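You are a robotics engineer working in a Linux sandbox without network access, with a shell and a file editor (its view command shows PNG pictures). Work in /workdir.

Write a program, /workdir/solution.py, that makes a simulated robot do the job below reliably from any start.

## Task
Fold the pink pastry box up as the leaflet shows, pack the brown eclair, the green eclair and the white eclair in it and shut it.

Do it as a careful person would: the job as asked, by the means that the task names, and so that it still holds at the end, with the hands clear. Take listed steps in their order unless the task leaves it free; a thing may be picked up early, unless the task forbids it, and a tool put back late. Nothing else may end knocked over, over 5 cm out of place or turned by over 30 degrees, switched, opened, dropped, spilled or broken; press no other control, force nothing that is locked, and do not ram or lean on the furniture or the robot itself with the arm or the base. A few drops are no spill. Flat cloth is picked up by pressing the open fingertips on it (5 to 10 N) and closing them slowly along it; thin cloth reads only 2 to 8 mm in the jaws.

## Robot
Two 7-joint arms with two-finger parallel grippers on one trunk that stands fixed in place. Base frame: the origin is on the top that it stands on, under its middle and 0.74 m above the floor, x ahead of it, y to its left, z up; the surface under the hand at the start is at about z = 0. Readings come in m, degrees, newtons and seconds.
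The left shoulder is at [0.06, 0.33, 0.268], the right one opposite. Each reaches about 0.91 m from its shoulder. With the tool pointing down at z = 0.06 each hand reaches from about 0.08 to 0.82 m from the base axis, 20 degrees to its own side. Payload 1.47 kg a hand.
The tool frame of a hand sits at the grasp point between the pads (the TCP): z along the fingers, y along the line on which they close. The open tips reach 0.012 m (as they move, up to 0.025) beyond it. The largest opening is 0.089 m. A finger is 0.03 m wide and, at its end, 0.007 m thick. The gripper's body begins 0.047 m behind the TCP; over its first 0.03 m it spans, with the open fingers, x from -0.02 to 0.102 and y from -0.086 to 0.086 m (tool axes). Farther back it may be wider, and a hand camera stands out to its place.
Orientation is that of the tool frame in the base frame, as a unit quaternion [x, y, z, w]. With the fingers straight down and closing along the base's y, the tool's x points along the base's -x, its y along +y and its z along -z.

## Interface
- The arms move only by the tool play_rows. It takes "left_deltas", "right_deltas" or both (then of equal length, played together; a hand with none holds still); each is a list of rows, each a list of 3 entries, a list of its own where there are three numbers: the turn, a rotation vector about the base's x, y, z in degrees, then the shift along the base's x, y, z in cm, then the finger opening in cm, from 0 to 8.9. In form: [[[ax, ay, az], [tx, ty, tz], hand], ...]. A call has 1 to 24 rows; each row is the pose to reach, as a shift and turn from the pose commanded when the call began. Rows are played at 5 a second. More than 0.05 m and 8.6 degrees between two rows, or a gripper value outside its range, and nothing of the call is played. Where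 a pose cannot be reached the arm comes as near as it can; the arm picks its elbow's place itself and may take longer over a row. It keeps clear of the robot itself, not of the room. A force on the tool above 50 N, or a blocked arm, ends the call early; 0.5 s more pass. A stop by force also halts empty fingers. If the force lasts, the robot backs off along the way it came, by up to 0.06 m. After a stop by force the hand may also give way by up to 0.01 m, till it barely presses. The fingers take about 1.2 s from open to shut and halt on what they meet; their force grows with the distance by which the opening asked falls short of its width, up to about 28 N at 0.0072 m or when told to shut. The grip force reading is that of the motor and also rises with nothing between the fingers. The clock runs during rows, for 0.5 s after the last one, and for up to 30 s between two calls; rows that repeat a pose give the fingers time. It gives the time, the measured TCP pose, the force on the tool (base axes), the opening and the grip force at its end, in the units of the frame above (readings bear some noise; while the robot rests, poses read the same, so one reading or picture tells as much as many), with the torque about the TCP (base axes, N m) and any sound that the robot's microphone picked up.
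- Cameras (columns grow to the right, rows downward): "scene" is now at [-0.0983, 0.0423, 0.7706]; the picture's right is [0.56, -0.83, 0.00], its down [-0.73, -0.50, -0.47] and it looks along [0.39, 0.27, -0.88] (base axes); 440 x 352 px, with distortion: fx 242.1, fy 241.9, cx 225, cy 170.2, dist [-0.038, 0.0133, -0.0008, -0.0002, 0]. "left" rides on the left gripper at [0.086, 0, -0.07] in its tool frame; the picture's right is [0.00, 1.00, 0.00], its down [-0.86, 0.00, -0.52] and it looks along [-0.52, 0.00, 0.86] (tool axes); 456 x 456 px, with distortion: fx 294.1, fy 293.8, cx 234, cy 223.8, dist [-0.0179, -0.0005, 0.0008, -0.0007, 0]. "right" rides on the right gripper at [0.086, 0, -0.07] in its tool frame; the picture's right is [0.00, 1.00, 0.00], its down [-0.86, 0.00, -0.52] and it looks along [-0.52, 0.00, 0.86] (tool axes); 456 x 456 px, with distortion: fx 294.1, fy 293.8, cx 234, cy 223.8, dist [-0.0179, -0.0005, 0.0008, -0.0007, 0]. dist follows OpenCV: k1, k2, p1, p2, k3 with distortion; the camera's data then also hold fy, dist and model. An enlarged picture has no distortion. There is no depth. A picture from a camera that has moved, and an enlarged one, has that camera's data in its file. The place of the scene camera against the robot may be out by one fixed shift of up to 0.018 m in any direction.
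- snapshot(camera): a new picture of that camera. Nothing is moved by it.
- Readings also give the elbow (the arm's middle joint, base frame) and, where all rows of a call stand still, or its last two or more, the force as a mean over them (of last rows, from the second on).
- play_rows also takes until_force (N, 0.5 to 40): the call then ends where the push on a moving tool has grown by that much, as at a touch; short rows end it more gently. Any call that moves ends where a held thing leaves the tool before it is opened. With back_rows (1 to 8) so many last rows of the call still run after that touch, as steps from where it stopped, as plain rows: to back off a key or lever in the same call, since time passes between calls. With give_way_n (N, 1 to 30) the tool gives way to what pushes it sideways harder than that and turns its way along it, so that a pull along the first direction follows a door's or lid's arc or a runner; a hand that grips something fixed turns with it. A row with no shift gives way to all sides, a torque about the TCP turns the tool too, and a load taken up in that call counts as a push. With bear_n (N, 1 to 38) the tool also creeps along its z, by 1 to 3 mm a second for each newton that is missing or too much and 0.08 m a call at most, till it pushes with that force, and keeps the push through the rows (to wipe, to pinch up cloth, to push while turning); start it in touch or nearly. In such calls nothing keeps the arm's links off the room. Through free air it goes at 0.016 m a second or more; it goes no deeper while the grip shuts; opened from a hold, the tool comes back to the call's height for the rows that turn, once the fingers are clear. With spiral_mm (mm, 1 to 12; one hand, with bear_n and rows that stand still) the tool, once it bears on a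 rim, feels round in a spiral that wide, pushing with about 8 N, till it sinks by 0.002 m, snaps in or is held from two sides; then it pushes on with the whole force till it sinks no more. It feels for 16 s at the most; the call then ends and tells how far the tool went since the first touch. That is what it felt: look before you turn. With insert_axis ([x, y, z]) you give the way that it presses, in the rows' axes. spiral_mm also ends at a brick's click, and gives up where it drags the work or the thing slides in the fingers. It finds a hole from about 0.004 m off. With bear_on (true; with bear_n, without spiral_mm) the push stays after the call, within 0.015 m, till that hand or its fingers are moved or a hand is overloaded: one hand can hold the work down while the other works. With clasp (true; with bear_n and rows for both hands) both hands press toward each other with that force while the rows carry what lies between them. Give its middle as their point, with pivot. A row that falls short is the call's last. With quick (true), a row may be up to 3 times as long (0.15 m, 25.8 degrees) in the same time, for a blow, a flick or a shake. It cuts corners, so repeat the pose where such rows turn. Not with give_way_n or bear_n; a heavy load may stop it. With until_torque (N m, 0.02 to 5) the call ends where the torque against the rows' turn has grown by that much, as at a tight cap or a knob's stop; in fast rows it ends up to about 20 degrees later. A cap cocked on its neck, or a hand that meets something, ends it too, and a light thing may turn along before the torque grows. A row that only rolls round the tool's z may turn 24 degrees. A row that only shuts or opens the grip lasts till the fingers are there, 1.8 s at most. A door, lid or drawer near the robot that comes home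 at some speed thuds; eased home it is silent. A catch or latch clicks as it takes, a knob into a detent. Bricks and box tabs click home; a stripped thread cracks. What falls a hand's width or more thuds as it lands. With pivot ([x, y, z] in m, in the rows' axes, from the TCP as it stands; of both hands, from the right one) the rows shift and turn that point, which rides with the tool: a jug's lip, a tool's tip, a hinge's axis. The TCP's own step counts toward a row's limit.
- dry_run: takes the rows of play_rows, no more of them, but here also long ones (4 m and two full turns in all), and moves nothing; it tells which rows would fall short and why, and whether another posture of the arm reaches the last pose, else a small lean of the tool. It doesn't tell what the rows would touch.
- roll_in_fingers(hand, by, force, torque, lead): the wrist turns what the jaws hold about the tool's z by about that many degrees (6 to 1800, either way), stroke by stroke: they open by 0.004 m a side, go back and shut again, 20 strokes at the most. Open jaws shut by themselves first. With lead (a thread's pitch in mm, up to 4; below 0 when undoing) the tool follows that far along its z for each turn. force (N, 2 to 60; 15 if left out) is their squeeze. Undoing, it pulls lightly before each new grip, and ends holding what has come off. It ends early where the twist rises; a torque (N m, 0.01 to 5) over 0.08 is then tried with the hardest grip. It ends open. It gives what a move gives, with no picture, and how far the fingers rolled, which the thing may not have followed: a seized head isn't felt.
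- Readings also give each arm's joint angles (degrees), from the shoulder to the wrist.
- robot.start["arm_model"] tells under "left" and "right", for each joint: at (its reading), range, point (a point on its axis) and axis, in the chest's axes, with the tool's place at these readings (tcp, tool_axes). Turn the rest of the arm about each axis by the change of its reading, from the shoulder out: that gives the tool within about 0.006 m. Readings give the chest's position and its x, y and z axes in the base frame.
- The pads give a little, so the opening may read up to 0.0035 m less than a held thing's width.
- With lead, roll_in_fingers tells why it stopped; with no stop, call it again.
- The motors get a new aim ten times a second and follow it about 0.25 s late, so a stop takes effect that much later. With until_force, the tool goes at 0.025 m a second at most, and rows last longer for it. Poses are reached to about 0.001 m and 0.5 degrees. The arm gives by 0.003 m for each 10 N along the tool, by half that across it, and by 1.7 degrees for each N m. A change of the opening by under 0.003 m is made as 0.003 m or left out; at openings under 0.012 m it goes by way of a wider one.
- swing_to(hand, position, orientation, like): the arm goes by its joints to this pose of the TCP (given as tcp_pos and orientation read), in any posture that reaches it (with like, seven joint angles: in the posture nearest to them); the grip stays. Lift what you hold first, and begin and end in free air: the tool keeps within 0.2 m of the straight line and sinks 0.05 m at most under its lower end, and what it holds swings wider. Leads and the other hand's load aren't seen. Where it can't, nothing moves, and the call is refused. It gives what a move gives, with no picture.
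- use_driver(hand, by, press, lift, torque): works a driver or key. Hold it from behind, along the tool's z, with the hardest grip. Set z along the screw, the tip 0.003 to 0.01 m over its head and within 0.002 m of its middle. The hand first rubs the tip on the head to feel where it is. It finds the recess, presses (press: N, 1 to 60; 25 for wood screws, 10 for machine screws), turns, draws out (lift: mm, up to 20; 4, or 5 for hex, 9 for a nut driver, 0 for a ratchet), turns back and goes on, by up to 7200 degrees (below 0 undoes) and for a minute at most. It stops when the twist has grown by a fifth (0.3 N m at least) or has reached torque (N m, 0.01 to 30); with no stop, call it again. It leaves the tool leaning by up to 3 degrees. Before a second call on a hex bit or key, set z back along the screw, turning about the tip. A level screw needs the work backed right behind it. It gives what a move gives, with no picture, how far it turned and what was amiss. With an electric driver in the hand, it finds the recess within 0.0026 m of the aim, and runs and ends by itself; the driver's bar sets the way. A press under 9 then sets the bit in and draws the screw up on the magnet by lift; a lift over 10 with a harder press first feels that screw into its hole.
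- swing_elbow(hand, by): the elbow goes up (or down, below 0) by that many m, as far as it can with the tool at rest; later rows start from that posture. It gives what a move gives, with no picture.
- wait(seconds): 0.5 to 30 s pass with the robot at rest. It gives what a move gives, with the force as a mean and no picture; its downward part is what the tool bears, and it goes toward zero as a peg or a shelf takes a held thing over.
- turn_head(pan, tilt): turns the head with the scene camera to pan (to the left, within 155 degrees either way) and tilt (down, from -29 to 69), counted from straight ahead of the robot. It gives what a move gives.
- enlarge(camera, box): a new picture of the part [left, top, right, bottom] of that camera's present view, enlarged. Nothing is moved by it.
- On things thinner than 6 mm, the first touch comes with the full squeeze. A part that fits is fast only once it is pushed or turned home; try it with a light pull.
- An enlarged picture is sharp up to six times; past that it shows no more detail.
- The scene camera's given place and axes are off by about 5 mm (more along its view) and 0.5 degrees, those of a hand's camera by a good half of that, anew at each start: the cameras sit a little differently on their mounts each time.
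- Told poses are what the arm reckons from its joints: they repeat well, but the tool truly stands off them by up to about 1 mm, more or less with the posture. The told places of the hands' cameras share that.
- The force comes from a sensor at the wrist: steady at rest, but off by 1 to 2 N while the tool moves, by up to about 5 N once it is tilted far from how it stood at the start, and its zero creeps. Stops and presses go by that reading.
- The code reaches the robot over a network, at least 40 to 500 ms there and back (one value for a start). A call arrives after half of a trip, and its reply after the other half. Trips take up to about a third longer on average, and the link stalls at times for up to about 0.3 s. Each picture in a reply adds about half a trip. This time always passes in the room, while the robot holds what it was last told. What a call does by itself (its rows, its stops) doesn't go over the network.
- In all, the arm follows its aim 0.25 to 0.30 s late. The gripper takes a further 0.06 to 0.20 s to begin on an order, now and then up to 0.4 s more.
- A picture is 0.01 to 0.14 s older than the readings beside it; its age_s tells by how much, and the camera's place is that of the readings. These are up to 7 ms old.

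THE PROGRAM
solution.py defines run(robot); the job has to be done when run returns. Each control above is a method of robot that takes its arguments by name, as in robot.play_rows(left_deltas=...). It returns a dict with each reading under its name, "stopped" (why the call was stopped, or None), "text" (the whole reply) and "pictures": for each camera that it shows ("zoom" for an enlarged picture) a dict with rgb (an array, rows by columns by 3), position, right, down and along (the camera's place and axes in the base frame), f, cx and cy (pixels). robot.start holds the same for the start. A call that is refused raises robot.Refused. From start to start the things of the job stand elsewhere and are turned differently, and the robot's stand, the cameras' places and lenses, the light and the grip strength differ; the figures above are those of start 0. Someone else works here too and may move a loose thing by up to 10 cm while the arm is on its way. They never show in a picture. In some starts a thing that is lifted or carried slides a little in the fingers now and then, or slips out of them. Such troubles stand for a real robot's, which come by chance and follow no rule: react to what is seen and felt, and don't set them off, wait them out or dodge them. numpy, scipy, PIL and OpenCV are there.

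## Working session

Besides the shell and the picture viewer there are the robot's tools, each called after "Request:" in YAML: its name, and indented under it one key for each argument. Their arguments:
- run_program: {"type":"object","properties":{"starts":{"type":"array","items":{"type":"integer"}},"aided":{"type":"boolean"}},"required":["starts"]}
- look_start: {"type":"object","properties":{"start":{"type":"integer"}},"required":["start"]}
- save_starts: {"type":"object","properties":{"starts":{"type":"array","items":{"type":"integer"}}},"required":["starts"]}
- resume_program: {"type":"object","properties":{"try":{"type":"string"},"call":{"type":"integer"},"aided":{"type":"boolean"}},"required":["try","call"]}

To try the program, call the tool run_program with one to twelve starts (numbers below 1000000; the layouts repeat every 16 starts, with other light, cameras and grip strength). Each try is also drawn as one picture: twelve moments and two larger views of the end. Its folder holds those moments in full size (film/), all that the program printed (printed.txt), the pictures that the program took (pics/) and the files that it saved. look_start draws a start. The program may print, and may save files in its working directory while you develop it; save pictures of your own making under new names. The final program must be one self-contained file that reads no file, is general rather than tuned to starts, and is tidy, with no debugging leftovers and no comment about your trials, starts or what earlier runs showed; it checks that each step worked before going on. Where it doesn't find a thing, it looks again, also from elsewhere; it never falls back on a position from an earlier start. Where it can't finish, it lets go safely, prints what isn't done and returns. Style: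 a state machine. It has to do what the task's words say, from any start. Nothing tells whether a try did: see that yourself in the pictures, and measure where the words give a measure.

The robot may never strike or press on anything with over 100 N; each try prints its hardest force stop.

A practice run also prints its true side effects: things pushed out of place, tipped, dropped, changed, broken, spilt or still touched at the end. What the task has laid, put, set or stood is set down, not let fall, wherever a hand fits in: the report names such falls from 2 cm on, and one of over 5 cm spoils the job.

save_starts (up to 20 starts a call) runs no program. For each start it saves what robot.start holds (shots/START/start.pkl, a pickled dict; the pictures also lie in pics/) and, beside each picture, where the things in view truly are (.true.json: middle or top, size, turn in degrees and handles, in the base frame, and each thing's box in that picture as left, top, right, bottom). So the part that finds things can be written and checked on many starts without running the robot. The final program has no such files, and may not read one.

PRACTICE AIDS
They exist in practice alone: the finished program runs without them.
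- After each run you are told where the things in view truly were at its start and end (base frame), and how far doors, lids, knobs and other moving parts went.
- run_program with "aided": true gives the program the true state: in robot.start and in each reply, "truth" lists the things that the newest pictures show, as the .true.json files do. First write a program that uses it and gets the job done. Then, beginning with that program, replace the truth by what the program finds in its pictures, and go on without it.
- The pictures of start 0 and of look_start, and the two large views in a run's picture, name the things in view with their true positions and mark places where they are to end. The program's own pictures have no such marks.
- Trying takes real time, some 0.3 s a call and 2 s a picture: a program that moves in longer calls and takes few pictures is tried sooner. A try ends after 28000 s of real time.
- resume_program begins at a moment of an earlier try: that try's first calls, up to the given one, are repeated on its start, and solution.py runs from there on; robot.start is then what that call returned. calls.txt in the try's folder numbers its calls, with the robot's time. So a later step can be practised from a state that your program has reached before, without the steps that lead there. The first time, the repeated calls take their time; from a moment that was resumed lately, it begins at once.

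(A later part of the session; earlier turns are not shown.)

```bash
cd /workdir && cat src/f_fold.py src/g_stage.py
```

```text
# ---------------------------------------------------------------- holding and folding

ABOVE_WALLS = 0.075
EDGE_PUSH = 19


def standing_on(spots, tool, gap, normal=Z):
    """The TCP that puts the foremost part of the fingertips on a spot of a surface."""
    corners = np.array([(x * FINGER_HALF_WIDTH, y * (gap / 2 + FINGER_THICKNESS), tip_reach(gap))
                        for x in (-1, 1) for y in (-1, 1)]) @ tool.T
    return np.asarray(spots) - corners[corners @ normal < (corners @ normal).min() + 1e-4].mean(0)


def track(box, points, tools, gaps):
    """Rows for Rig.play from poses in the box frame."""
    count = len(points)
    return list(zip(box.to_base(points), box.axes @ np.broadcast_to(tools, (count, 3, 3)), np.broadcast_to(gaps, count)))


class Crease:
    """A panel's crease in the box frame, with the panel itself unfolded."""

    def __init__(self, name, angles):
        panel = PANELS[name]
        axes, shift = panel_frames(angles)[panel.parent]
        self.pivot = axes @ panel.pivot + shift
        self.outward, self.axis, self.up = axes @ panel.outward, axes @ panel.axis, axes @ Z

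    def at(self, radius, degrees, behind=CARD / 2):
        """A point on the outer face of the panel folded that far."""
        c, s = np.cos(np.radians(degrees)), np.sin(np.radians(degrees))
        return self.pivot + self.outward * (radius * c + behind * s) + self.up * (radius * s - behind * c)


def touch_down(rig, hand, point):
    """Lowers the hand to where it should touch; tells how much higher it did."""
    rig.through(hand, point + 0.005 * Z)
    if not rig.through(hand, point - 0.005 * Z, step=0.001, until_force=2):
        return 0
    return rig.aim[hand][0][2] - point[2]


def bear(rig, hand, push):
    """Pushes with a force and keeps pushing; gives how far the arm is strained by it."""
    strain = rig.give(hand) @ push
    rig.shift(hand, 0 * Z, rows=int(length(push) / 2.5), bear_n=float(push @ unit(strain)), bear_on=True,
              insert_axis=unit(strain).tolist())
    return strain


class Pressing:
    """Holds the box down with shut fingers on one of the spots, upright or leaning away from the work."""

    def __init__(self, spots, away, force, leans=(20, 35)):
        self.spots, self.away, self.force, self.leans = spots, away, force, leans

    def ways(self, angles):
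        leans = [(0, 0)] + [(lean, self.away + t) for lean in self.leans for t in (-60, 0, 60)]
        ways = []
        for spot, (lean, toward), yaw in itertools.product(self.spots, leans, range(0, 360, 45)):
            tool = pointing_down(toward + yaw, lean, toward)
            point = standing_on([*spot, CARD][:3], tool, 0)
            ways.append(Way([point + tool[:, 2] * ABOVE_WALLS / tool[2, 2], point], tool, 0.0, lean / 100, point))
        return ways

    def hold(self, rig, box, hand, way):
        touch_down(rig, hand, box.to_base(way.points[-1]))
        self.strain = bear(rig, hand, -self.force * (Z + 0.15 * heading(box.yaw + self.away)))

    def let_go(self, rig, box, hand, way):
        eased = rig.aim[hand][0] - self.strain
        rig.through(hand, [eased, eased + 0.015 * Z], rows=2)
        rig.aim[hand] = rig.pose(hand)
        rig.through(hand, box.to_base(way.points[0]))


class Squaring:
    """Presses both back ears down with open fingers, which draws the sides upright."""

    # finger gap and height of the tips, in mm
    STAGES = np.array([(88, 80), (88, 70), (88, 61), (75, 55), (62, 50), (54, 46), (54, 44), (54, 44)]) / 1000

    def ways(self, angles):
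        ways = []
        for yaw, lean in itertools.product((90, 270), (0, 10, 20)):
            tool = pointing_down(yaw, lean, 90)
            path = np.array([[0, 0.07, z] - tool[:, 2] * tip_reach(gap) for gap, z in self.STAGES])
            ways.append(Way(path[[0, -1]], tool, self.STAGES[0, 0], lean / 50, path=path))
        return ways

    def hold(self, rig, box, hand, way):
        rig.play({hand: track(box, way.path, way.tool, self.STAGES[:, 0])})

    def let_go(self, rig, box, hand, way):
        rig.through(hand, box.to_base(way.points[0]), step=0.008)


class Raising:
    """Lifts a flat panel by friction on its cut edge, then folds it past upright so that it stays."""

    def __init__(self, name, over, alongs, press=0):
        self.name, self.over, self.alongs, self.press = name, over, alongs, press
        self.crease = Crease(name, {})
        self.reach = PANELS[name].depth
        self.radius = self.reach - 0.006

    def ways(self, angles):
        crease, ways = self.crease, []
        out = bearing(crease.outward)
        for along, yaw, lean in itertools.product(self.alongs, (0, 180), (0, -20, 20)):
            tool = pointing_down(out + yaw, lean, out + 90)
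            offset = standing_on(crease.outward * FINGER_HALF_WIDTH, tool, 0) + crease.axis * along
            start = crease.at(self.reach + 0.01, 0)
            end = crease.at(self.reach + 0.01, self.over * 0.47)
            spots = [start + ABOVE_WALLS * Z, start, crease.at(self.radius, 45), crease.at(self.radius, 90),
                     crease.at(self.radius, self.over), end + 0.025 * Z]
            ways.append(Way(spots + offset, tool, 0.0, abs(lean) / 60, start + offset, offset=offset))
        return ways

    def feel_edge(self, rig, box, hand, way):
        """Touches the table and the edge; gives the map from card points to TCP points."""
        error = Z * (touch_down(rig, hand, box.to_base(way.points[1])) - 0.0002)
        edge, outward = box.to_base(self.crease.at(self.reach, 0) + way.offset) + error, box.axes @ self.crease.outward
        rig.shift(hand, 0.0005 * Z)
        for _ in range(3):
            touched = rig.through(hand, edge - 0.006 * outward + 0.0006 * Z, box.axes @ way.tool, step=0.001, until_force=2.5)
            early = (rig.aim[hand][0] - edge) @ outward
            if early < 0.0025:
                break
        error = error + outward * early * touched
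        return lambda points: box.to_base(points + way.offset) + error

    def squeezed_arc(self, rig, box, hand, crease, reach, push=EDGE_PUSH):
        """The first 48 degrees of the edge's way, with the push that makes it follow."""
        give = box.axes.T @ rig.give(hand) @ box.axes
        return [crease.at(reach, a) + give @ (push * (crease.at(0, a) - crease.at(1, a)) - Z * (a == 0))
                for a in (0, 0, 0, 5, 12, 21, 30, 39, 48)]

    def do(self, rig, box, hand, way):
        place = self.feel_edge(rig, box, hand, way)
        path = self.squeezed_arc(rig, box, hand, self.crease, self.reach)
        path += [self.crease.at(self.radius - 0.002 * (a < 70 or a > 125), a) for a in (*np.linspace(57, self.over, 12), self.over)]
        if self.press:
            give = box.axes.T @ rig.give(hand) @ box.axes
            push = give @ (self.crease.at(0, self.over, 0) - self.crease.at(0, self.over, self.press))
            path += [path[-1] + push * share for share in (0.4, 0.8, 1, 1)]
        rig.through(hand, place(path))
        self.withdraw(rig, box, hand, way, place)

    def withdraw(self, rig, box, hand, way, place):
        path = [self.crease.at(self.radius, a) for a in np.linspace(self.over, self.over * 0.47, 6)[1:]]
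        path.append(self.crease.at(self.reach + 0.01, self.over * 0.47))
        rig.through(hand, [*place(path), box.to_base(way.points[-1])])


class RaisingFront(Raising):
    """The front wall hangs behind two more creases: its edge is first bent off the table."""

    def __init__(self):
        super().__init__("front wall", 103, (0,))
        self.reach, self.radius = 0.108, 0.089

    def do(self, rig, box, hand, way):
        place = self.feel_edge(rig, box, hand, way)
        top = Crease("wall top", {})
        top.pivot = top.pivot - 0.0035 * Y
        path = self.squeezed_arc(rig, box, hand, top, 0.0525)
        path += [top.at(0.045, 56), top.at(0.045, 56), top.at(0.07, 45), top.at(0.062, 2), top.at(0.062, 2)]
        rig.through(hand, place(path))
        lift = [self.crease.at(0.102, a) - 0.012 * Z for a in np.linspace(8, 80, 12)]
        curl = [Y * y + Z * z for y, z in ((-0.055, 0.09), (-0.04, 0.087), (-0.028, 0.078), (-0.024, 0.067))]
        rig.through(hand, place(lift + curl + curl[-1:]), step=0.008)
        rig.through(hand, place(curl[::-1] + [Y * -0.115 + Z * 0.085, Y * -0.115 + Z * 0.12]))


def lid_frame(back, lid=0):
    return panel_frames({"back wall": back, "lid": lid})["lid"]


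class Lifting:
    """Takes the lid by a wing and swings it off the table with the back wall."""

    name = "back wall"
    GAP = 0.024

    def ways(self, angles):
        ways = []
        for word, yaw, lean in itertools.product(HANDS, (90, 270), (22, 35, 48)):
            wing = Crease(word + " lid wing", {})
            tool = turn(wing.axis, 8) @ pointing_down(yaw, lean, 90)
            point = wing.at(0.026, 97, 0) + 0.01 * Y - tool[:, 2] * tip_reach(0)
            poses = [(axes @ point + shift, axes @ tool) for axes, shift in map(lid_frame, np.linspace(0, 60, 16))]
            keys = [(point + 0.05 * Z, tool), *poses[::3], (poses[-1][0] + 0.02 * Z, poses[-1][1])]
            ways.append(Way(*zip(*keys), self.GAP, poses=poses))
        return ways

    def do(self, rig, box, hand, way):
        rig.through(hand, box.to_base(way.points[1]))
        rig.grip(hand, 0)
        rig.play({hand: track(box, *zip(*way.poses), 0.0)})
        rig.grip(hand, self.GAP)
        rig.through(hand, box.to_base(way.points[-1]))


def on_panel(name, angles, radius, tool):
    """The TCP that puts shut fingertips on the middle line of a panel's outer face."""
    axes, shift = panel_frames(angles)[name]
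    return standing_on(axes @ (PANELS[name].pivot + radius * Y - CARD / 2 * Z) + shift, tool, 0, -axes[:, 2])


class Pushing:
    """Gets under the end of the lid and pushes the back wall upright."""

    name = "back wall"
    # angles of the back wall and the lid, and where on the lid the finger bears
    STAGES = [(50, 3, 0.115), (68, 5, 0.114), (85, 8, 0.112), (90, 18, 0.11)]

    def tools(self):
        return [pointing_down(*choice) for choice in itertools.product(range(0, 360, 90), (20, 35, 48), (55, 90, 125))]

    def paths(self, angles):
        under = min(angles["back wall"] + 0.7 * angles["lid"] - 6, 36)
        stages = [(under, 0, 0.145), (under, 0, 0.118), (under / 2 + 25, 0, 0.116)] + self.STAGES
        for tool in self.tools():
            path = np.array([on_panel("lid", {"back wall": back, "lid": lid}, radius, tool) for back, lid, radius in stages])
            wedge = under + np.degrees(np.arctan2(-tool[1, 2], -tool[2, 2]))
            if wedge > 42 and path[1, 2] > standing_on(0.002 * Z, tool, 0)[2]:
                yield tool, path

    def ways(self, angles):
        return [Way([path[0] - 0.06 * tool[:, 2], *path[::2], path[3] - 0.05 * tool[:, 2]], tool, 0.0, abs(tool[0, 2]), path=path)
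                for tool, path in self.paths(angles)]

    def do(self, rig, box, hand, way):
        rig.through(hand, box.to_base([*way.path, *way.path[:2:-1], way.points[-1]]), step=0.012)


class Shutting(Pushing):
    """Pushes the lid over, then spans its crease: one finger presses, the other backs the box."""

    name = "lid"
    STAGES = Pushing.STAGES + [(90, 32, 0.102), (90, 45, 0.094), (90, 57, 0.084)]
    GAP = 0.085

    def tools(self):
        return [pointing_down(yaw, 33, 90) for yaw in (0, 180)]

    def astride(self, tool, lid):
        across = np.cross(X, tool[:, 2]) * self.GAP / 2
        ahead = 2 * across[1] - CARD
        height = (CARD / 2 + ahead * np.cos(np.radians(lid))) / np.sin(np.radians(lid))
        return Crease("lid", {"back wall": 90}).pivot - ahead * Y + height * Z + across - tool[:, 2] * tip_reach(self.GAP)

    def ways(self, angles):
        return [Way([path[0] - 0.06 * tool[:, 2], *path[::2], *(self.astride(tool, lid) for lid in (64, 92, 55))],
                    tool, 0.0, path=path) for tool, path in self.paths(angles)]


class Tucking(Pressing):
    """Holds the front wall down while the lid comes over, then bends the flap in behind it."""

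    # angles of the lid and the flap, and where on the flap the finger bears
    BEND = [(64, 30, 0.034), (64, 45, 0.034), (64, 60, 0.033), (64, 74, 0.031), (64, 88, 0.029), (64, 102, 0.027),
            (64, 116, 0.026)]
    LEAD = [(lid, 118, 0.026) for lid in (66, 68, 70, 72, 74, 75)]

    GAP = 0.017

    def __init__(self):
        super().__init__([(0, -0.066, 0.046)], 90, 12)

    def hold(self, rig, box, hand, way):
        rig.through(hand, box.to_base(way.points[-1] + 0.006 * Z))
        rig.through(hand, box.to_base(way.points[-1] - 0.008 * Z), step=0.002, until_force=4)
        self.strain = bear(rig, hand, -self.force * Z)

    def let_go(self, rig, box, hand, way):
        """Comes off the wall and out from under the flap."""
        free = way.points[-1] + 0.007 * Z
        out = free - 0.04 * Y + 0.02 * Z
        rig.through(hand, [rig.aim[hand][0] - self.strain, *box.to_base([free, out])], rows=2)
        rig.through(hand, box.to_base(out * [1, 1, 0] + (way.path[0] + 0.01) * Z), gap=0.0)

    def on_flap(self, tool, lid, flap, wanted):
        """As near to the flap's edge as the front wall lets the finger come."""
        for radius in np.arange(wanted, 0.016, -0.001):
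            point = on_panel("lid flap", {"back wall": 90, "lid": lid, "lid flap": flap}, radius, tool)
            if point[2] > standing_on(0.057 * Z, tool, 0)[2]:
                return point
        return None

    def ways(self, angles):
        ways = []
        for yaw, lean, toward in itertools.product((0, 180), (54,), (-90, -100, -80)):
            tool = pointing_down(yaw, lean, toward)
            point = self.spots[0] - tool[:, 2] * tip_reach(self.GAP)
            path = [self.on_flap(tool, *stage) for stage in self.BEND + self.LEAD]
            if path[-1] is not None:
                ways.append(Way([point - 0.07 * tool[:, 2], point], tool, self.GAP, abs(toward + 90) / 30, path=np.array(path)))
        return ways


class Sweeping:
    """Swings an ear of a raised side inward with an upright finger."""

    def __init__(self, name, over=135):
        self.name, self.over = name, over

    def path(self, angles, tool, degrees):
        panel = PANELS[self.name]
        side, inward = Crease(panel.parent, {}), -PANELS[panel.parent].outward
        points = []
        for a, height in zip(np.radians(degrees), np.interp(degrees, (60, 130), (0.028, 0.012))):
            hinge = side.at(height, angles[panel.parent], 0) * X + panel.pivot * Y + 0.012 * Z
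            ahead = inward * np.cos(a) - panel.outward * np.sin(a)
            girth = np.abs(ahead @ tool[:, :2]) @ [FINGER_HALF_WIDTH, 0.008] + CARD / 2
            points.append(hinge + 0.036 * (panel.outward * np.cos(a) + inward * np.sin(a)) - ahead * girth)
        return np.array(points) - tool[:, 2] * tip_reach(0)

    def ways(self, angles):
        ways = []
        for yaw in range(0, 360, 30):
            tool = pointing_down(yaw)
            path = self.path(angles, tool, [angles[self.name] - 30, 50, self.over, 65])
            lift = (ABOVE_WALLS - 0.005) * Z
            ways.append(Way([path[0] + lift, *path, path[-1] + lift], tool, 0.0, angles=dict(angles)))
        return ways

    def do(self, rig, box, hand, way):
        sweep = [*np.linspace(way.angles[self.name] - 30, self.over, 12), *np.linspace(self.over, 65, 5)]
        rig.through(hand, box.to_base([*self.path(way.angles, way.tool, sweep), way.points[-1]]), step=0.025)


class Rolling:
    """Rolls the inner wall over the ears, then takes the double wall between the fingers."""

    name = "inner wall"
    # y of the inner pad, finger gap and height of the tips, in mm
    STAGES = np.array([(-145, 0, 120), (-145, 0, 80), (-120, 0, 84), (-87, 0, 96), (-67, 0, 96), (-49, 0, 92),
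                       (-42, 0, 85), (-41, 0, 74), (-40, 0, 60), (-37, 45, 60), (-38, 37, 48), (-43, 29, 36),
                       (-49, 22, 28), (-55, 16, 22), (-62, 8, 22), (-62, 8, 22)]) / 1000

    def ways(self, angles):
        y, gap, z = self.STAGES.T
        ways = []
        for yaw, x in ((0, 0.035), (180, -0.035)):
            path = np.stack([x + 0 * y, y - gap / 2, z + tip_reach(gap)], 1)
            ways.append(Way(path[[0, 1, 5, -1]], pointing_down(yaw), 0.0, path=path))
        return ways

    def do(self, rig, box, hand, way):
        stages = np.column_stack([way.path, self.STAGES[:, 1]])
        rows = np.vstack([np.linspace(a, b, int(length(b - a) / 0.007) + 2)[1:] for a, b in zip(stages, stages[1:])])
        rig.play({hand: track(box, rows[:, :3], way.tool, rows[:, 3])})

    def let_go(self, rig, box, hand, way):
        rig.grip(hand, 0.03)
        rig.shift(hand, 0.06 * Z)


class Seating:
    """Presses on top of the double wall till its tabs click into the floor."""

    def ways(self, angles):
        ways = []
        for x, lean, off, yaw in itertools.product((-0.064, 0.064), (25, 38), (0, 25), range(0, 360, 90)):
            toward = off if x > 0 else 180 - off
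            tool = pointing_down(toward + yaw, lean, toward)
            point = standing_on([x, -0.064, 0.055], tool, 0)
            ways.append(Way([point + 0.03 * Z, point], tool, 0.0, (lean + off) / 100))
        return ways

    def do(self, rig, box, hand, way):
        point = box.to_base(way.points[-1])
        rig.through(hand, point + 0.008 * Z)
        rig.through(hand, [point - rig.give(hand) @ Z * 36] * 2, step=0.003)
        rig.through(hand, [point, box.to_base(way.points[0])])


# ---------------------------------------------------------------- the steps of the leaflet

FRONT = ("front wall", "wall top", "inner wall")
LID = ("lid", "lid flap", "left lid wing", "right lid wing")


def card_points(angles):
    return np.vstack([np.vstack([PANELS[name].outline, rim_points(PANELS[name].outline, 0.05)[0]]) @ axes.T + shift
                      for name, (axes, shift) in panel_frames(angles).items()])


def card_room(world, points):
    """Clearance of stacks of card points from the things, and from the stand, whose feet clear flat card."""
    things = np.minimum(world.leaflet_distance(points), world.tray_distance(points))
    stand = np.min([pillar_distance(points, hand) for hand in HANDS]
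                   + [length(points - centre) - radius for centre, radius in zip(POST[:6], POST_RADIUS)], 0)
    return (np.minimum(things, world.wall_distance(points)).min(-1),
            np.where(points[..., 2] > 0.012, stand, 1).min(-1))


class Step:
    """A fold by one hand while the other holds the box. It has worked once its panel is at `enough` degrees."""

    def __init__(self, work, holder, enough, result, sweep=(), worked=()):
        self.name, self.work, self.holder = work.name, work, holder
        self.enough, self.result, self.sweep, self.worked = enough, result, sweep, worked
        self.tries, self.angles = 0, None

    def is_done(self, angles):
        return angles[self.name] >= self.enough

    def prepare(self, angles):
        """Works out the ways, and the points that the card will newly pass through."""
        if angles != self.angles:
            self.angles, self.ways = dict(angles), {}
            now = card_points(angles)
            later = np.array([card_points({**angles, **state}) for state in (self.result, *self.sweep)])
            self.swept = np.vstack([now[:1], later[length(later - now) > 0.003]])

    def best(self, rig, world, box, angles):
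        """The cost and the choices of the best team with the box at that place."""
        def options(hand, part, most, worked=()):
            if part not in self.ways:
                self.ways[part] = part.ways(angles)
            return choices(world, box, angles, hand, rig.joints(hand), self.ways[part], most, worked) if self.ways[part] else []

        self.prepare(angles)
        best = (np.inf, None)
        for hand in HANDS if min(card_room(world, box.to_base(self.swept))) > 0 else ():
            workers = options(hand, self.work, 40, self.worked)
            if workers and workers[0].cost < best[0]:
                best = min(best, self.helped(workers, functools.partial(options, OTHER[hand])), key=lambda team: team[0])
        return best

    def helped(self, workers, options):
        return best_team(workers, options(self.holder, 200))

    def run(self, rig, world, team):
        worker, holder = team
        self.holder.hold(rig, world.box, holder.hand, holder.way)
        self.work.do(rig, world.box, worker.hand, worker.way)
        self.holder.let_go(rig, world.box, holder.hand, holder.way)


class Locking(Step):
    """Rolls the front wall over the ears and clicks its tabs into the floor."""

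    def __init__(self):
        square = FRONT + ("left side", "right side", "left front ear", "right front ear")
        super().__init__(Rolling(), Squaring(), 255, dict.fromkeys(square, 90), worked=FRONT)
        self.seating = Seating()

    def is_done(self, angles):
        return sum(angles[name] for name in FRONT) >= self.enough

    def helped(self, workers, options):
        holders, seaters, best = options(self.holder, 200), options(self.seating, 200, FRONT), (np.inf, None)
        for worker in workers:
            cost, team = best_team([worker], holders)
            more, second = best_team([Choice(worker.hand, worker.way, worker.joints[-1:], 0)], seaters)
            if (cost + more) * 0.7 < best[0]:
                best = ((cost + more) * 0.7, team + second[1:])
        return best

    def run(self, rig, world, team):
        worker, _, seater = team
        super().run(rig, world, team[:2])
        world.angles.update(self.result)
        rig.grip(seater.hand, 0)
        travel(rig, world, {seater.hand: seater.joints[0]})
        self.seating.do(rig, world.box, seater.hand, seater.way)
        self.work.let_go(rig, world.box, worker.hand, worker.way)


class Closing(Step):
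    """One hand brings the lid over while the other tucks its flap in."""

    def __init__(self):
        super().__init__(Shutting(), Tucking(), 172, {"back wall": 88, "lid": 93, "lid flap": 86}, [{"back wall": 70}], LID)

    def is_done(self, angles):
        return angles["back wall"] + angles["lid"] >= self.enough

    def run(self, rig, world, team):
        box, shutting, tucking = world.box, self.work, self.holder
        (pusher, push), (tucker, tuck) = ((choice.hand, choice.way) for choice in team)
        astride = functools.partial(shutting.astride, push.tool)
        tucking.hold(rig, box, tucker, tuck)
        rig.through(pusher, box.to_base(push.path), step=0.012)
        rig.play({pusher: track(box, np.linspace(push.path[-1], astride(57), 9), push.tool, np.linspace(0, shutting.GAP, 9))})
        tucking.let_go(rig, box, tucker, tuck)
        rig.through(pusher, box.to_base(astride(64)), step=0.004)
        bend, lead = np.split(tuck.path, [len(tucking.BEND)])
        rig.through(tucker, box.to_base(bend), step=0.006)
        rig.play({pusher: track(box, [astride(stage[0]) for stage in tucking.LEAD], push.tool, shutting.GAP),
                  tucker: track(box, lead, tuck.tool, 0)}, until_force=15)
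        rig.through(tucker, box.to_base([lead[-1] - 0.02 * Y, tuck.points[0]]))
        rig.through(pusher, box.to_base(astride(93)), step=0.003, until_force=15)
        rig.through(pusher, box.to_base(np.array([astride(88), push.points[-1]]) + 0.003 * Y), step=0.005)


def leaflet_steps():
    """The steps in their order; those in one group may go in any order."""
    words = (("left", -1), ("right", 1))
    sides = [Step(Raising(f"{word} side", 141, (-0.045, 0, 0.045)),
                  Pressing([(-0.03 * s, -0.04), (-0.03 * s, 0.05)], 90 + 90 * s, 34),
                  55, {f"{word} side": 69}, [{f"{word} side": 25}]) for word, s in words]
    ears = [[Step(Sweeping(f"{word} {end} ear", over), Pressing([(0, y)], 90 * np.sign(y), 12), rest - 12, {f"{word} {end} ear": rest})
             for word, _ in words] for end, over, rest, y in (("back", 164, 82, -0.15), ("front", 140, 72, 0.2))]
    front = Step(RaisingFront(), Pressing([(-0.03, 0.045), (0.03, 0.045)], 90, 34),
                 35, {"front wall": 52, "inner wall": 22}, [{"front wall": 15}], FRONT)
    wings = [Step(Raising(f"{word} lid wing", 166, (-0.0145 * s,)),
                  Pressing([(-0.025 * s, 0.17), (-0.025 * s, 0.22)], 90 + 90 * s, 34),
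                  72, {f"{word} lid wing": 86}, [{f"{word} lid wing": 25}]) for word, s in words]
    flap = Step(Raising("lid flap", 100, (0,)), Pressing([(0, 0.14), (0, 0.16)], -90, 34), 30, {"lid flap": 48})
    lifting = Step(Lifting(), Pressing([(-0.02, -0.03), (0.02, -0.03)], -90, 20), 10, {"back wall": 16}, [{"back wall": 40}], LID)
    pushing = Step(Pushing(), Pressing([(0, -0.03)], -90, 20), 27, {"back wall": 38}, [{"back wall": 70}], LID)
    return [sides, *ears, [front], [Locking()], wings + [flap], [lifting], [pushing], [Closing()]]
```

```bash
cd /workdir && cat src/i_move.py src/j_job.py dev/k.py
```

```text
# ---------------------------------------------------------------- making room

def between(poses, step=(0.04, 0.04, 12)):
    """Poses along the straight legs from each of the poses to the next."""
    return np.vstack([poses[:1]] + [np.linspace(a, b, int(np.abs((b - a) / step).max()) + 2)[1:] for a, b in zip(poses, poses[1:])])


def riding(place, poses, point, tool):
    """The points and tools, in a thing's own frame, of a hand that goes with it through the poses."""
    return list(place.to_local(placed(point[None], poses)[:, 0])), [turn(Z, yaw - place.yaw) @ tool for yaw in poses[:, 2]]


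def go_along(rig, place, hand, points, tools, step=0.015, **options):
    rig.through(hand, place.to_base(points), place.axes @ tools, step=step, **options)


class Dragging:
    """Slides the flat blank under a pressing finger."""

    TURNS = [0]
    SLIP = 1.15

    def ways(self, world, goal):
        shift = world.box.to_local(goal * [1, 1, 0]) * self.SLIP
        ways = Pressing([(0.045 * Y + unit(shift) * ahead)[:2] for ahead in (0.02, 0.06)], bearing(shift), 0, (20,)).ways({})
        return [Way([way.points[0], *(way.points[1] + np.outer(np.linspace(0, 1, 5), shift)), way.points[0] + shift],
                    way.tool, 0.0, way.cost, min(way.footing, way.footing + shift, key=lambda p: world.table_margin(world.box.to_base(p))))
                for way in ways]

    def do(self, rig, box, hand, way):
        touch_down(rig, hand, box.to_base(way.points[1]))
        pressed = box.to_base(way.points[1:-1]) - rig.give(hand)[2, 2] * 18 * Z
        rig.through(hand, pressed, rows=2)
        rig.through(hand, box.to_base(way.points[-2:]))


class Carrying:
    """Slides and turns the box by a raised side."""

    TURNS = range(-60, 61, 15)

    def ways(self, world, goal):
        ways = []
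        for (word, s), yaw, y in itertools.product((("left", -1), ("right", 1)), (90, 270), (0, -0.025, 0.025)):
            if world.angles[word + " side"] > 48:
                pinch, tool = np.array([0.0785 * s, y, 0.026 + tip_reach(0)]), pointing_down(yaw)
                poses = np.linspace(world.box.pose, goal, 8)
                points, tools = riding(world.box, poses, pinch, tool)
                above = riding(world.box, poses, pinch + (0.008 * s, 0, 0.055), tool)[0]
                ways.append(Way([above[0], *points, above[-1]], [tool, *tools, tools[-1]], 0.05, abs(y) * 10))
        return ways

    def do(self, rig, box, hand, way):
        if rig.through(hand, box.to_base(way.points[0] - 0.055 * Z), until_force=6):
            raise Trouble("the fingers met the box too early")
        rig.through(hand, box.to_base(way.points[1]), gap=0.02)
        rig.grip(hand, 0)
        go_along(rig, box, hand, way.points[2:-1], way.tools[2:-1])
        rig.through(hand, box.to_base(way.points[-1] - 0.055 * Z), gap=0.05, rows=4)
        rig.through(hand, box.to_base(way.points[-1]))


def box_poses(world, turns):
    """Poses that the box can be slid to on a straight way, the likelier ones first."""
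    shifts = grid(np.arange(-0.3, 0.31, 0.02), np.arange(-0.3, 0.31, 0.02), turns)
    shifts = shifts + RANDOM.uniform(-1, 1, shifts.shape) * (0.01, 0.01, max(turns) / 8)
    poses = world.box.pose + shifts
    poses = poses[world.table_margin(placed(PANELS["floor"].outline, poses)).min(1) > -0.005]
    card = card_points(world.angles)
    things, stand = card_room(world, world.box.to_base(card))
    for share in np.linspace(1, 0.125, 8):
        room = card_room(world, placed(card, world.box.pose + (poses - world.box.pose) * share))
        poses = poses[(room[0] > min(things - 0.003, 0.012)) & (room[1] > min(stand - 0.003, 0.005))]
    return poses[np.argsort(length((poses - world.box.pose) * (1, 1, 0.002)) + RANDOM.uniform(0, 0.5, len(poses)))]


def leaflet_track(world, goal):
    """Poses by which the leaflet can slide to the goal without touching anything, or None."""
    rim = rim_points(CORNERS * LEAFLET, 0.025)[0]
    frames = panel_frames(world.angles)
    for back in (0.04, 0.08, 0):
        behind = world.leaflet.axes[:, 1] * back
        poses = between([world.leaflet.pose, min(world.leaflet.pose, goal, key=lambda pose: length(pose[:2])) + behind, goal])
        points = placed(rim, poses)
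        gaps = np.array([world.tray_distance(points).min(1), world.table_margin(points).min(1), card_gap(frames, world.box.to_local(points), 0),
                         np.min([pillar_distance(points, hand) for hand in HANDS], (0, 2)), length(points).min(1) - 0.08])
        if (gaps >= np.minimum(gaps[:, :1] - 0.002, 0.008)).all():
            return poses
    return None


def leaflet_team(rig, world, goals):
    """The first of the goals that a hand can slide the leaflet to by its top edge: the team and the poses."""
    without = copy.copy(world)
    without.leaflet = NOWHERE
    for goal in goals:
        poses = leaflet_track(world, goal)
        if poses is not None:
            ways = []
            for yaw, x, slant in itertools.product((0, 180), range(-160, 161, 80), (0, -30, 30)):
                tool = turn(X, LEAFLET_SLOPE - 90) @ pointing_down(yaw, slant)
                points, tools = riding(world.leaflet, poses, on_face((x, 300)) + 0.002 * Y, tool)
                back = -0.07 * tool[:, 2]
                ways.append(Way([points[0] + back, *points, points[-1] + back], [tool, *tools, tools[-1]], 0.06, abs(x) / 200 + abs(slant) / 100))
            cost, team = lone_team(rig, without, world.leaflet, {}, ways)
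            if cost < 4:
                return team, poses
    return None, None


def slide_leaflet(rig, place, hand, way):
    if rig.through(hand, place.to_base(way.points[:2]), place.axes @ way.tool, until_force=3):
        raise Trouble("the fingers met the leaflet too early")
    rig.grip(hand, 0.02)
    rig.grip(hand, 0)
    go_along(rig, place, hand, way.points[1:-1] + 0.002 * Z, way.tools[1:-1], 0.012)
    rig.through(hand, place.to_base(way.points[-2]))
    rig.grip(hand, way.gap)
    rig.through(hand, place.to_base(way.points[-1]))


# ---------------------------------------------------------------- packing

class Packing:
    """Carries an eclair low over the table and sets it down at `slot` across the box."""

    GRASP = 0.006 + tip_reach(0.034)
    LOW, OVER_WALL, LOOK = 0.036, 0.057, 0.1

    def __init__(self, eclair, slot):
        self.eclair, self.slot = eclair, slot

    def ways(self, box, hand):
        foot = SHOULDER[hand] * [1, 1, 0]
        a, b = self.eclair.origin - foot, box.to_base([self.slot, -0.15, 0]) - foot
        shares = np.linspace(0, 1, 13)
        arc = [foot + heading(bearing(a) + s * wrap(bearing(b) - bearing(a))) * (length(a) * (1 - s) + length(b) * s)
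               + Z * (self.GRASP + self.LOW) for s in shares]
        inward = [[self.slot, y, self.GRASP + z] for y, z in ((-0.125, self.OVER_WALL), (0.002, self.OVER_WALL), (0.002, -0.001))]
        points = [*box.to_local([self.eclair.origin + Z * (self.GRASP + self.LOOK), *arc]), *inward]
        ways = []
        for first, last, more in itertools.product((90, 270), (90, 270), (0, -360, 360)):
            first += self.eclair.yaw - box.yaw
            spin = wrap(last - first) + more
            if abs(spin) < 250:
                tools = [pointing_down(first + s * spin) for s in (0, *shares)] + [pointing_down(last, -4 * np.sign(self.slot))] * 3
                ways.append(Way(points, tools, 0.05, abs(spin) / 200))
        return ways

    def team(self, rig, world):
        return min((lone_team(rig, world, world.box, world.angles, self.ways(world.box, hand), [hand], ()) for hand in HANDS),
                   key=lambda team: team[0])[1]

    @staticmethod
    def check_held(rig, hand):
        if rig.opening(hand) < 0.0328:
            rig.carrying = False
            raise Trouble("the eclair is not in the fingers")

    def pick(self, rig, box, hand, way):
        rig.through(hand, self.eclair.origin + np.outer((0.05, 0.028), Z) + Z * self.GRASP, box.axes @ way.tool)
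        rig.through(hand, self.eclair.origin + Z * self.GRASP, step=0.005, until_force=3)
        if rig.aim[hand][0][2] > self.GRASP + 0.005:
            raise Trouble("the fingers met something beside the eclair")
        rig.grip(hand, 0.04)
        rig.grip(hand, 0.032)
        self.check_held(rig, hand)
        rig.carrying = True

    def carry(self, rig, box, hand, way):
        for part in (slice(1, 2), slice(2, -3), slice(-3, -1)):
            go_along(rig, box, hand, way.points[part], way.tools[part])
            self.check_held(rig, hand)

    def set_down(self, rig, box, hand, way):
        rig.through(hand, box.to_base(way.points[-1]), step=0.004, until_force=2)
        if rig.aim[hand][0][2] > self.GRASP + 0.012:
            raise Trouble("the eclair does not go down into its place")
        rig.carrying = False
        rig.grip(hand, 0.037)
        rig.through(hand, box.to_base(way.points[-2]), step=0.01)

    def spread(self, rig, box, hand, way):
        """Eases the two outer eclairs apart with the backs of the fingers."""
        middle = box.to_base([0, 0.002, self.GRASP])
        rig.through(hand, middle + self.OVER_WALL * Z, pointing_down(bearing(box.axes @ way.tools[-1][:, 0])), gap=0.0, rows=4)
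        rig.through(hand, middle + 0.025 * Z)
        if not rig.through(hand, middle + 0.001 * Z, until_force=3):
            rig.shift(hand, -0.001 * Z, gap=0.038)
            rig.grip(hand, 0.03)
        rig.through(hand, middle + self.OVER_WALL * Z)


# ---------------------------------------------------------------- the state machine

State = enum.Enum("State", "SURVEY FIND_TRAY CLEAR CALIBRATE PLAN SHIFT FOLD PACK RESTORE RECOVER RETIRE DONE")

COLOURS = ("brown", "green", "white")
SLOTS = (0.037, -0.037, 0.0)
WORK_PLACE = np.array([0.25, 0, 0])
COMFORT = 3.8      # a team that costs more has little room


class Job:
    """One method for each state; each gives the next state."""

    def __init__(self, robot):
        self.rig, self.world = Rig(robot), World()
        self.eyes = Eyes(self.rig, self.world)
        self.groups = leaflet_steps()
        self.packed = []
        self.leaflet_way = None     # the poses by which the leaflet was slid aside
        self.shifts = self.setbacks = 0

    def run(self):
        state = State.SURVEY
        while state is not State.DONE:
            try:
                state = getattr(self, state.name.lower())()
            except Trouble as trouble:
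                state = self.after_trouble(state, trouble)

    def after_trouble(self, state, trouble):
        print(f"{state.name}: {trouble}")
        self.setbacks += 1
        if state is not State.RECOVER:
            self.resume = State.PLAN if state in (State.SHIFT, State.FOLD, State.PACK) else state
        if self.setbacks > 6:
            self.resume = State.RESTORE if self.setbacks < 9 else State.RETIRE
        return State.RECOVER if self.setbacks < 12 else State.DONE

    def survey(self):
        rig = self.rig
        for hand in HANDS:
            rig.swing(hand, np.append(rig.joints(hand)[0], resting(rig, hand)[0].joints[0, 1:]))
        for hand in HANDS:
            for joints in np.linspace(rig.joints(hand), resting(rig, hand)[0].joints[0], int(abs(rig.joints(hand)[0]) / 45) + 2)[1:]:
                rig.swing(hand, joints)
        self.overview = self.eyes.survey()
        return State.FIND_TRAY

    def find_tray(self):
        """Looks where the overview shows an eclair, then at what it left hidden."""
        world = self.world
        cues = [place.origin for place in find_eclairs(self.overview, world, 0.04).values()]
        hidden = table_poses(world, 0.04, [0])
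        hidden = hidden[(world.table_margin(hidden) > 0.05) & ~np.any([view.sees(hidden) for view in self.overview], 0)]
        for _ in range(6):
            if not cues and len(hidden):
                cues = [hidden[(length(hidden[:, None] - hidden) < 0.13).sum(1).argmax()]]
            if cues:
                hidden = hidden[length(hidden - cues[0]) > 0.13]
                view = self.eyes.hand_view(cues.pop(0), 0.28)
                found = np.array([place.origin for place in self.eyes.eclairs([view] if view else []).values()])
                if len(found) == 3:
                    world.tray = Place(*found.mean(0)[:2], bearing(np.linalg.svd(found - found.mean(0))[2][0]))
                    return State.CLEAR
                cues = list(found[:1]) + cues
        raise Trouble("the eclairs are not to be seen")

    def move_leaflet(self, goals):
        rig, world = self.rig, self.world
        team, poses = leaflet_team(rig, world, goals)
        if not team:
            return None
        take_places(rig, world, team)
        if self.eyes.leaflet() > 0.02:
            raise Trouble("the leaflet has been moved")
        slide_leaflet(rig, world.leaflet, team[0].hand, team[0].way)
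        world.leaflet = Place(*poses[-1])
        return poses

    def clear(self):
        """Slides the leaflet aside if it stands where the hands will work."""
        world = self.world
        if world.leaflet_distance(WORK_PLACE) < 0.2:
            goals = table_poses(world, 0.04, [world.leaflet.yaw])
            room = length(placed(rim_points(CORNERS * LEAFLET, 0.05)[0], goals) - WORK_PLACE).min(1)
            order = np.argsort(0.1 * length(goals - world.leaflet.pose) - np.minimum(room, 0.36))
            self.leaflet_way = self.move_leaflet(goals[order][room[order] > 0.2])
            self.eyes.leaflet()
        return State.CALIBRATE

    def calibrate(self):
        self.eyes.calibrate()
        return State.PLAN

    def packing(self):
        return Packing(self.world.eclairs[COLOURS[len(self.packed)]], SLOTS[len(self.packed)])

    def rate(self, step, box, angles):
        """A step's best team; the last step needs a place where the box can be packed and can stay."""
        if isinstance(step, Closing) and self.leaflet_way is not None:
            shut = box.to_base(card_points({**angles, **step.result}))
            if min(block_distance(Place(*pose).to_local(shut), -LEAFLET, LEAFLET).min() for pose in self.leaflet_way) < 0:
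                return np.inf, None
        cost, team = step.best(self.rig, self.world, box, angles)
        if team and isinstance(step, Closing):
            world = copy.copy(self.world)
            world.box, world.angles = box, angles
            for colour, slot in list(zip(COLOURS, SLOTS))[len(self.packed):]:
                if not Packing(world.eclairs[colour], slot).team(self.rig, world):
                    return np.inf, None
        return cost, team

    def plan(self):
        world = self.world
        while self.groups and not self.groups[0]:
            del self.groups[0]
        if not self.groups:
            return State.RESTORE
        cost, self.team, self.step = min(((*self.rate(step, world.box, world.angles), step) for step in self.groups[0]), key=lambda plan: plan[0])
        if not self.team or (cost > COMFORT and not self.shifts and not self.packed):
            return State.SHIFT
        return State.PACK if isinstance(self.step, Closing) and len(self.packed) < 3 else State.FOLD

    def worth(self, box):
        """How well a place serves the coming steps, up to the first that it does not serve."""
        angles, total = dict(self.world.angles), 0
        for group in self.groups:
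            costs = []
            for step in group:
                costs.append(self.rate(step, box, angles)[0])
                if costs[-1] < np.inf:
                    angles.update(step.result)
                    total += 1 / (1 + (costs[-1] / COMFORT) ** 2)
            if max(costs) > COMFORT:
                break
        return total

    def shift(self):
        """Brings the box to a place where the hands have room for the next steps."""
        rig, world = self.rig, self.world
        self.shifts += 1
        mover = Carrying() if max(world.angles["left side"], world.angles["right side"]) > 48 else Dragging()
        places = (Place(*pose) for pose in box_poses(world, mover.TURNS)[:700])
        places = (box for box in places if any(self.rate(step, box, world.angles)[1] for step in self.groups[0]))
        for box in sorted(itertools.islice(places, 12), key=self.worth, reverse=True) if self.shifts < 6 else ():
            team = lone_team(rig, world, world.box, world.angles, mover.ways(world, box.pose))[1]
            if team:
                take_places(rig, world, team)
                if self.eyes.box() < 0.008:
                    mover.do(rig, world.box, team[0].hand, team[0].way)
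                    world.box = box
                    self.eyes.box()
                return State.PLAN
        raise Trouble("no place on the table serves for the next step")

    def fold(self):
        rig, world, step = self.rig, self.world, self.step
        take_places(rig, world, self.team[:2])
        if self.eyes.box() > 0.008:
            return State.PLAN
        step.tries += 1
        step.run(rig, world, self.team)
        world.angles.update(step.result)
        self.eyes.box(step.result)
        if not step.is_done(world.angles):
            raise Trouble(f"the {step.name} did not stay folded")
        self.groups[0].remove(step)
        self.shifts = self.setbacks = 0
        return State.PLAN

    def pack(self):
        rig, world = self.rig, self.world
        colour = COLOURS[len(self.packed)]
        expected, team = world.eclairs[colour], self.packing().team(rig, world)
        take_places(rig, world, team)
        if colour not in self.eyes.eclairs([self.eyes.view(team[0].hand)]):
            raise Trouble(f"the {colour} eclair is not where it was")
        packing = self.packing()
        if length(packing.eclair.origin - expected.origin) > 0.015 or abs(wrap(packing.eclair.yaw - expected.yaw, 180)) > 12:
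            return State.PLAN
        way = min(packing.ways(world.box, team[0].hand), key=lambda way: np.abs(way.tools - team[0].way.tools).sum())
        for part in (packing.pick, packing.carry, packing.set_down):
            part(rig, world.box, team[0].hand, way)
        self.packed.append(colour)
        if len(self.packed) == 2:
            packing.spread(rig, world.box, team[0].hand, way)
        rig.shift(team[0].hand, 0.04 * Z, gap=0.089, rows=3)
        self.eyes.box()
        self.setbacks = 0
        return State.PLAN

    def restore(self):
        """Puts the leaflet back where it stood."""
        if self.leaflet_way is not None:
            home = self.leaflet_way[0]
            near = grid((0, -0.012, 0.012, -0.024, 0.024), (0, -0.012, 0.012, -0.024, 0.024), [0])
            self.eyes.leaflet()
            if self.move_leaflet(home + near[np.argsort(length(near))]) is None:
                raise Trouble("the leaflet's way back is blocked")
            self.eyes.leaflet()
            if length(self.world.leaflet.pose[:2] - home[:2]) > 0.04:
                raise Trouble("the leaflet is not back in its place")
            self.leaflet_way = None
        return State.RETIRE

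    def recover(self):
        """Lets go of whatever is held, lifts the hands and looks again."""
        rig = self.rig
        for hand in HANDS:
            rig.aim[hand] = rig.pose(hand)
            point, tool = rig.aim[hand]
            if point[2] < 0.12:
                rig.carrying = False
                rig.grip(hand, min(rig.opening(hand) + 0.008, 0.089))
                rig.shift(hand, -tool[:, 2] * min(0.13 - point[2], 0.09))
        self.eyes.box(PANELS)
        return self.resume

    def retire(self):
        take_places(self.rig, self.world, [resting(self.rig, hand)[0] for hand in HANDS])
        return State.DONE


def run(robot):
    Job(robot).run()


# ---- dev harness: logging and data collection
import time, pickle, sys, traceback
LOG=open('log.txt','w');T0=time.time();LOOKS=[];NCALL=[0];TH={};CUR=[]
np.set_printoptions(precision=3,suppress=True,linewidth=200,legacy='1.25')
def log(*a): print(*a,file=LOG); LOG.flush()
def short(n): return ''.join(w[0] for w in n.split())
def P(p): return '(%d %d %.1f)'%(round(p.pose[0]*1e3),round(p.pose[1]*1e3),wrap(p.yaw))
class Spy:
    def __init__(s,r): s.r=r;s.start=r.start;s.Refused=r.Refused
    def __getattr__(s,n):
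        def f(**k):
            NCALL[0]+=1
            try: r=getattr(s.r,n)(**k)
            except s.Refused:
                if n=='swing_to': log('  refused',k['hand'],JOB.rig.joints(k['hand']).round(),np.round(k['like']),JOB.rig.joints(OTHER[k['hand']]).round())
                raise
            if r.get('heard'): log('  heard',r['heard'])
            if n in('snapshot','enlarge') and r.get('pictures'):
                p=dict(next(iter(r['pictures'].values())));p['rgb']=cv2.imencode('.png',np.asarray(p['rgb'],np.uint8))[1]
                p.update(camera=k['camera'],joints={h:JOB.rig.joints(h) for h in HANDS},gap=dict(JOB.rig.gap),truth=r.get('truth'),call=NCALL[0]);CUR.append(p)
                for t in r.get('truth',[]): TH[t['name']]=t
            return r
        return f
def true_box(angles):
    A,B=[],[];angles=dict(angles)
    for n in PANELS:
        if 'pink pastry box '+n in TH: angles[n]=TH['pink pastry box '+n]['now']
    fr=panel_frames(angles)
    for n,p in PANELS.items():
        t=TH.get('pink pastry box '+n)
        if t and (p.parent=='floor' or 'pink pastry box '+p.parent in TH):
            ax,sh=fr[p.parent]; pv=p.pivot.copy()
            if 'ear' in n: pv[0]=np.sign(pv[0])*.1025
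            A.append((ax@pv+sh)[:2]);B.append(t['pivot'][:2])
    b=TH.get('pink pastry box')
    if b: A.append([0,0]);B.append(b['centre'][:2])
    if len(A)<3: return Place(*b['centre'][:2],b['yaw']) if b else None,angles
    A=np.array(A)@[1,1j];B=np.array(B)@[1,1j]
    w=((B-B.mean())*(A-A.mean()).conj()).sum();w/=abs(w);o=B.mean()-w*A.mean()
    return Place(o.real,o.imag,np.degrees(np.angle(w))),angles
def snap_state(j):
    w=j.world
    return dict(call=NCALL[0],places={k:getattr(w,k).pose for k in('box','leaflet','tray','table')},angles=dict(w.angles),eclairs={k:v.pose for k,v in w.eclairs.items()},
      offsets=j.eyes.offsets.copy(),known=j.eyes.known.copy(),groups=[[s.name for s in g] for g in j.groups],packed=list(j.packed),leaflet_way=j.leaflet_way)
SEEN={};STATES=[]
def wrap_eyes(name):
    f=getattr(Eyes,name)
    def g(self,*a):
        w=self.world;before=snap_state(JOB);old=w.box
        if name!='eclairs': CUR.clear()
        TH.clear()
        try:
            r=f(self,*a)
            if name=='box':
                if not CUR: self.close_view(w.box.to_base(card_points(w.angles)));self.view('left');self.view('right')
                e=''
                if TH:
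                    b,an=true_box(w.angles)
                    if USE_TRUTH: w.box=(b or w.box).moved(0,0,0);w.box=Place(*w.box.pose[:2],old.yaw+wrap(w.box.yaw-old.yaw));w.angles.update(an);r=length(w.box.origin-old.origin)
                    elif b: e=f'ERR {P(Place(*(w.box.pose-b.pose)))} '+' '.join(f'{short(n)}{w.angles[n]-v:+.0f}' for n,v in an.items() if abs(w.angles[n]-v)>4)
                ch={n:v for n,v in w.angles.items() if abs(v-SEEN.get(n,0))>2.5};SEEN.update(ch)
                if ch or r>.002 or e: log('  box',P(w.box),*[f'{short(n)}={v:.0f}' for n,v in ch.items()],e)
            elif name=='eclairs': log('  ecl',*[k[0]+P(v) for k,v in r.items()])
            elif name=='leaflet': log('  leaflet',P(w.leaflet),*([TH['leaflet']['centre'],TH['leaflet']['yaw']] if 'leaflet' in TH else []))
            else: log('  ',name,P(w.box),P(w.leaflet),P(w.table))
            return r
        finally: LOOKS.append(dict(kind=name,args=[list(x) for x in a] if name=='box' else None,before=before,after=snap_state(JOB),pics=list(CUR)));CUR.clear()
    setattr(Eyes,name,g)
def wrap_state(s):
    n=s.name.lower();f=getattr(Job,n)
    def g(self):
        STATES.append((n,snap_state(self)))
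        x=''
        if n=='fold': x=self.step.name+' '+' '.join(f'{c.hand[0]}{c.cost:.1f}' for c in self.team)
        if n!='plan': log(s.name,f"#{NCALL[0]} t{self.rig.reading['time_s']:.0f}",x)
        return f(self)
    setattr(Job,n,g)
_at=Job.after_trouble
def at(self,state,e):
    log('TROUBLE',str(e)[:110],*[f.name+':'+str(f.lineno) for f in traceback.extract_tb(e.__traceback__) if f.name not in('g','run','play','call')])
    import io,contextlib
    with contextlib.redirect_stdout(io.StringIO()): r=_at(self,state,e)
    return r if self.setbacks<=MAX_SETBACKS else State.DONE
Job.after_trouble=at
_tr=travel
def travel(rig,world,goals):
    try: _tr(rig,world,goals)
    except Trouble as e:
        if 'no free' in str(e): pickle.dump((snap_state(JOB),{h:rig.joints(h) for h in HANDS},dict(rig.gap),goals),open(f'route{NCALL[0]}.pkl','wb'))
        raise
USE_TRUTH=True;MAX_SETBACKS=2;RESUME=None
def run(robot):
    global JOB
    for n in('box','eclairs','leaflet','survey','calibrate'): wrap_eyes(n)
    for s in list(State)[:-1]: wrap_state(s)
    JOB=j=Job(Spy(robot));w=j.world
    try:
        if RESUME:
            n,s=RESUME;NCALL[0]=s['call']
            for k,v in s['places'].items(): setattr(w,k,Place(*v))
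            w.angles=s['angles'];w.eclairs={k:Place(*v) for k,v in s['eclairs'].items()};j.eyes.offsets[:]=s['offsets'];j.eyes.known=s['known'];SEEN.update(w.angles)
            j.groups=[[x for x in g if x.name in k] for g,k in zip(j.groups[len(j.groups)-len(s['groups']):],s['groups'])];j.packed=s['packed'];j.leaflet_way=s['leaflet_way']
            j.survey=lambda:(j.eyes.head_view(0),State[n.upper()])[1]
        j.run()
    except Exception: log(traceback.format_exc()[-900:])
    finally:
        log('END',f"t{j.rig.reading['time_s']:.0f} real {time.time()-T0:.0f} left",sum(map(len,j.groups)),'packed',len(j.packed));pickle.dump(LOOKS,open('looks.pkl','wb'));pickle.dump(STATES,open('states.pkl','wb'))
```

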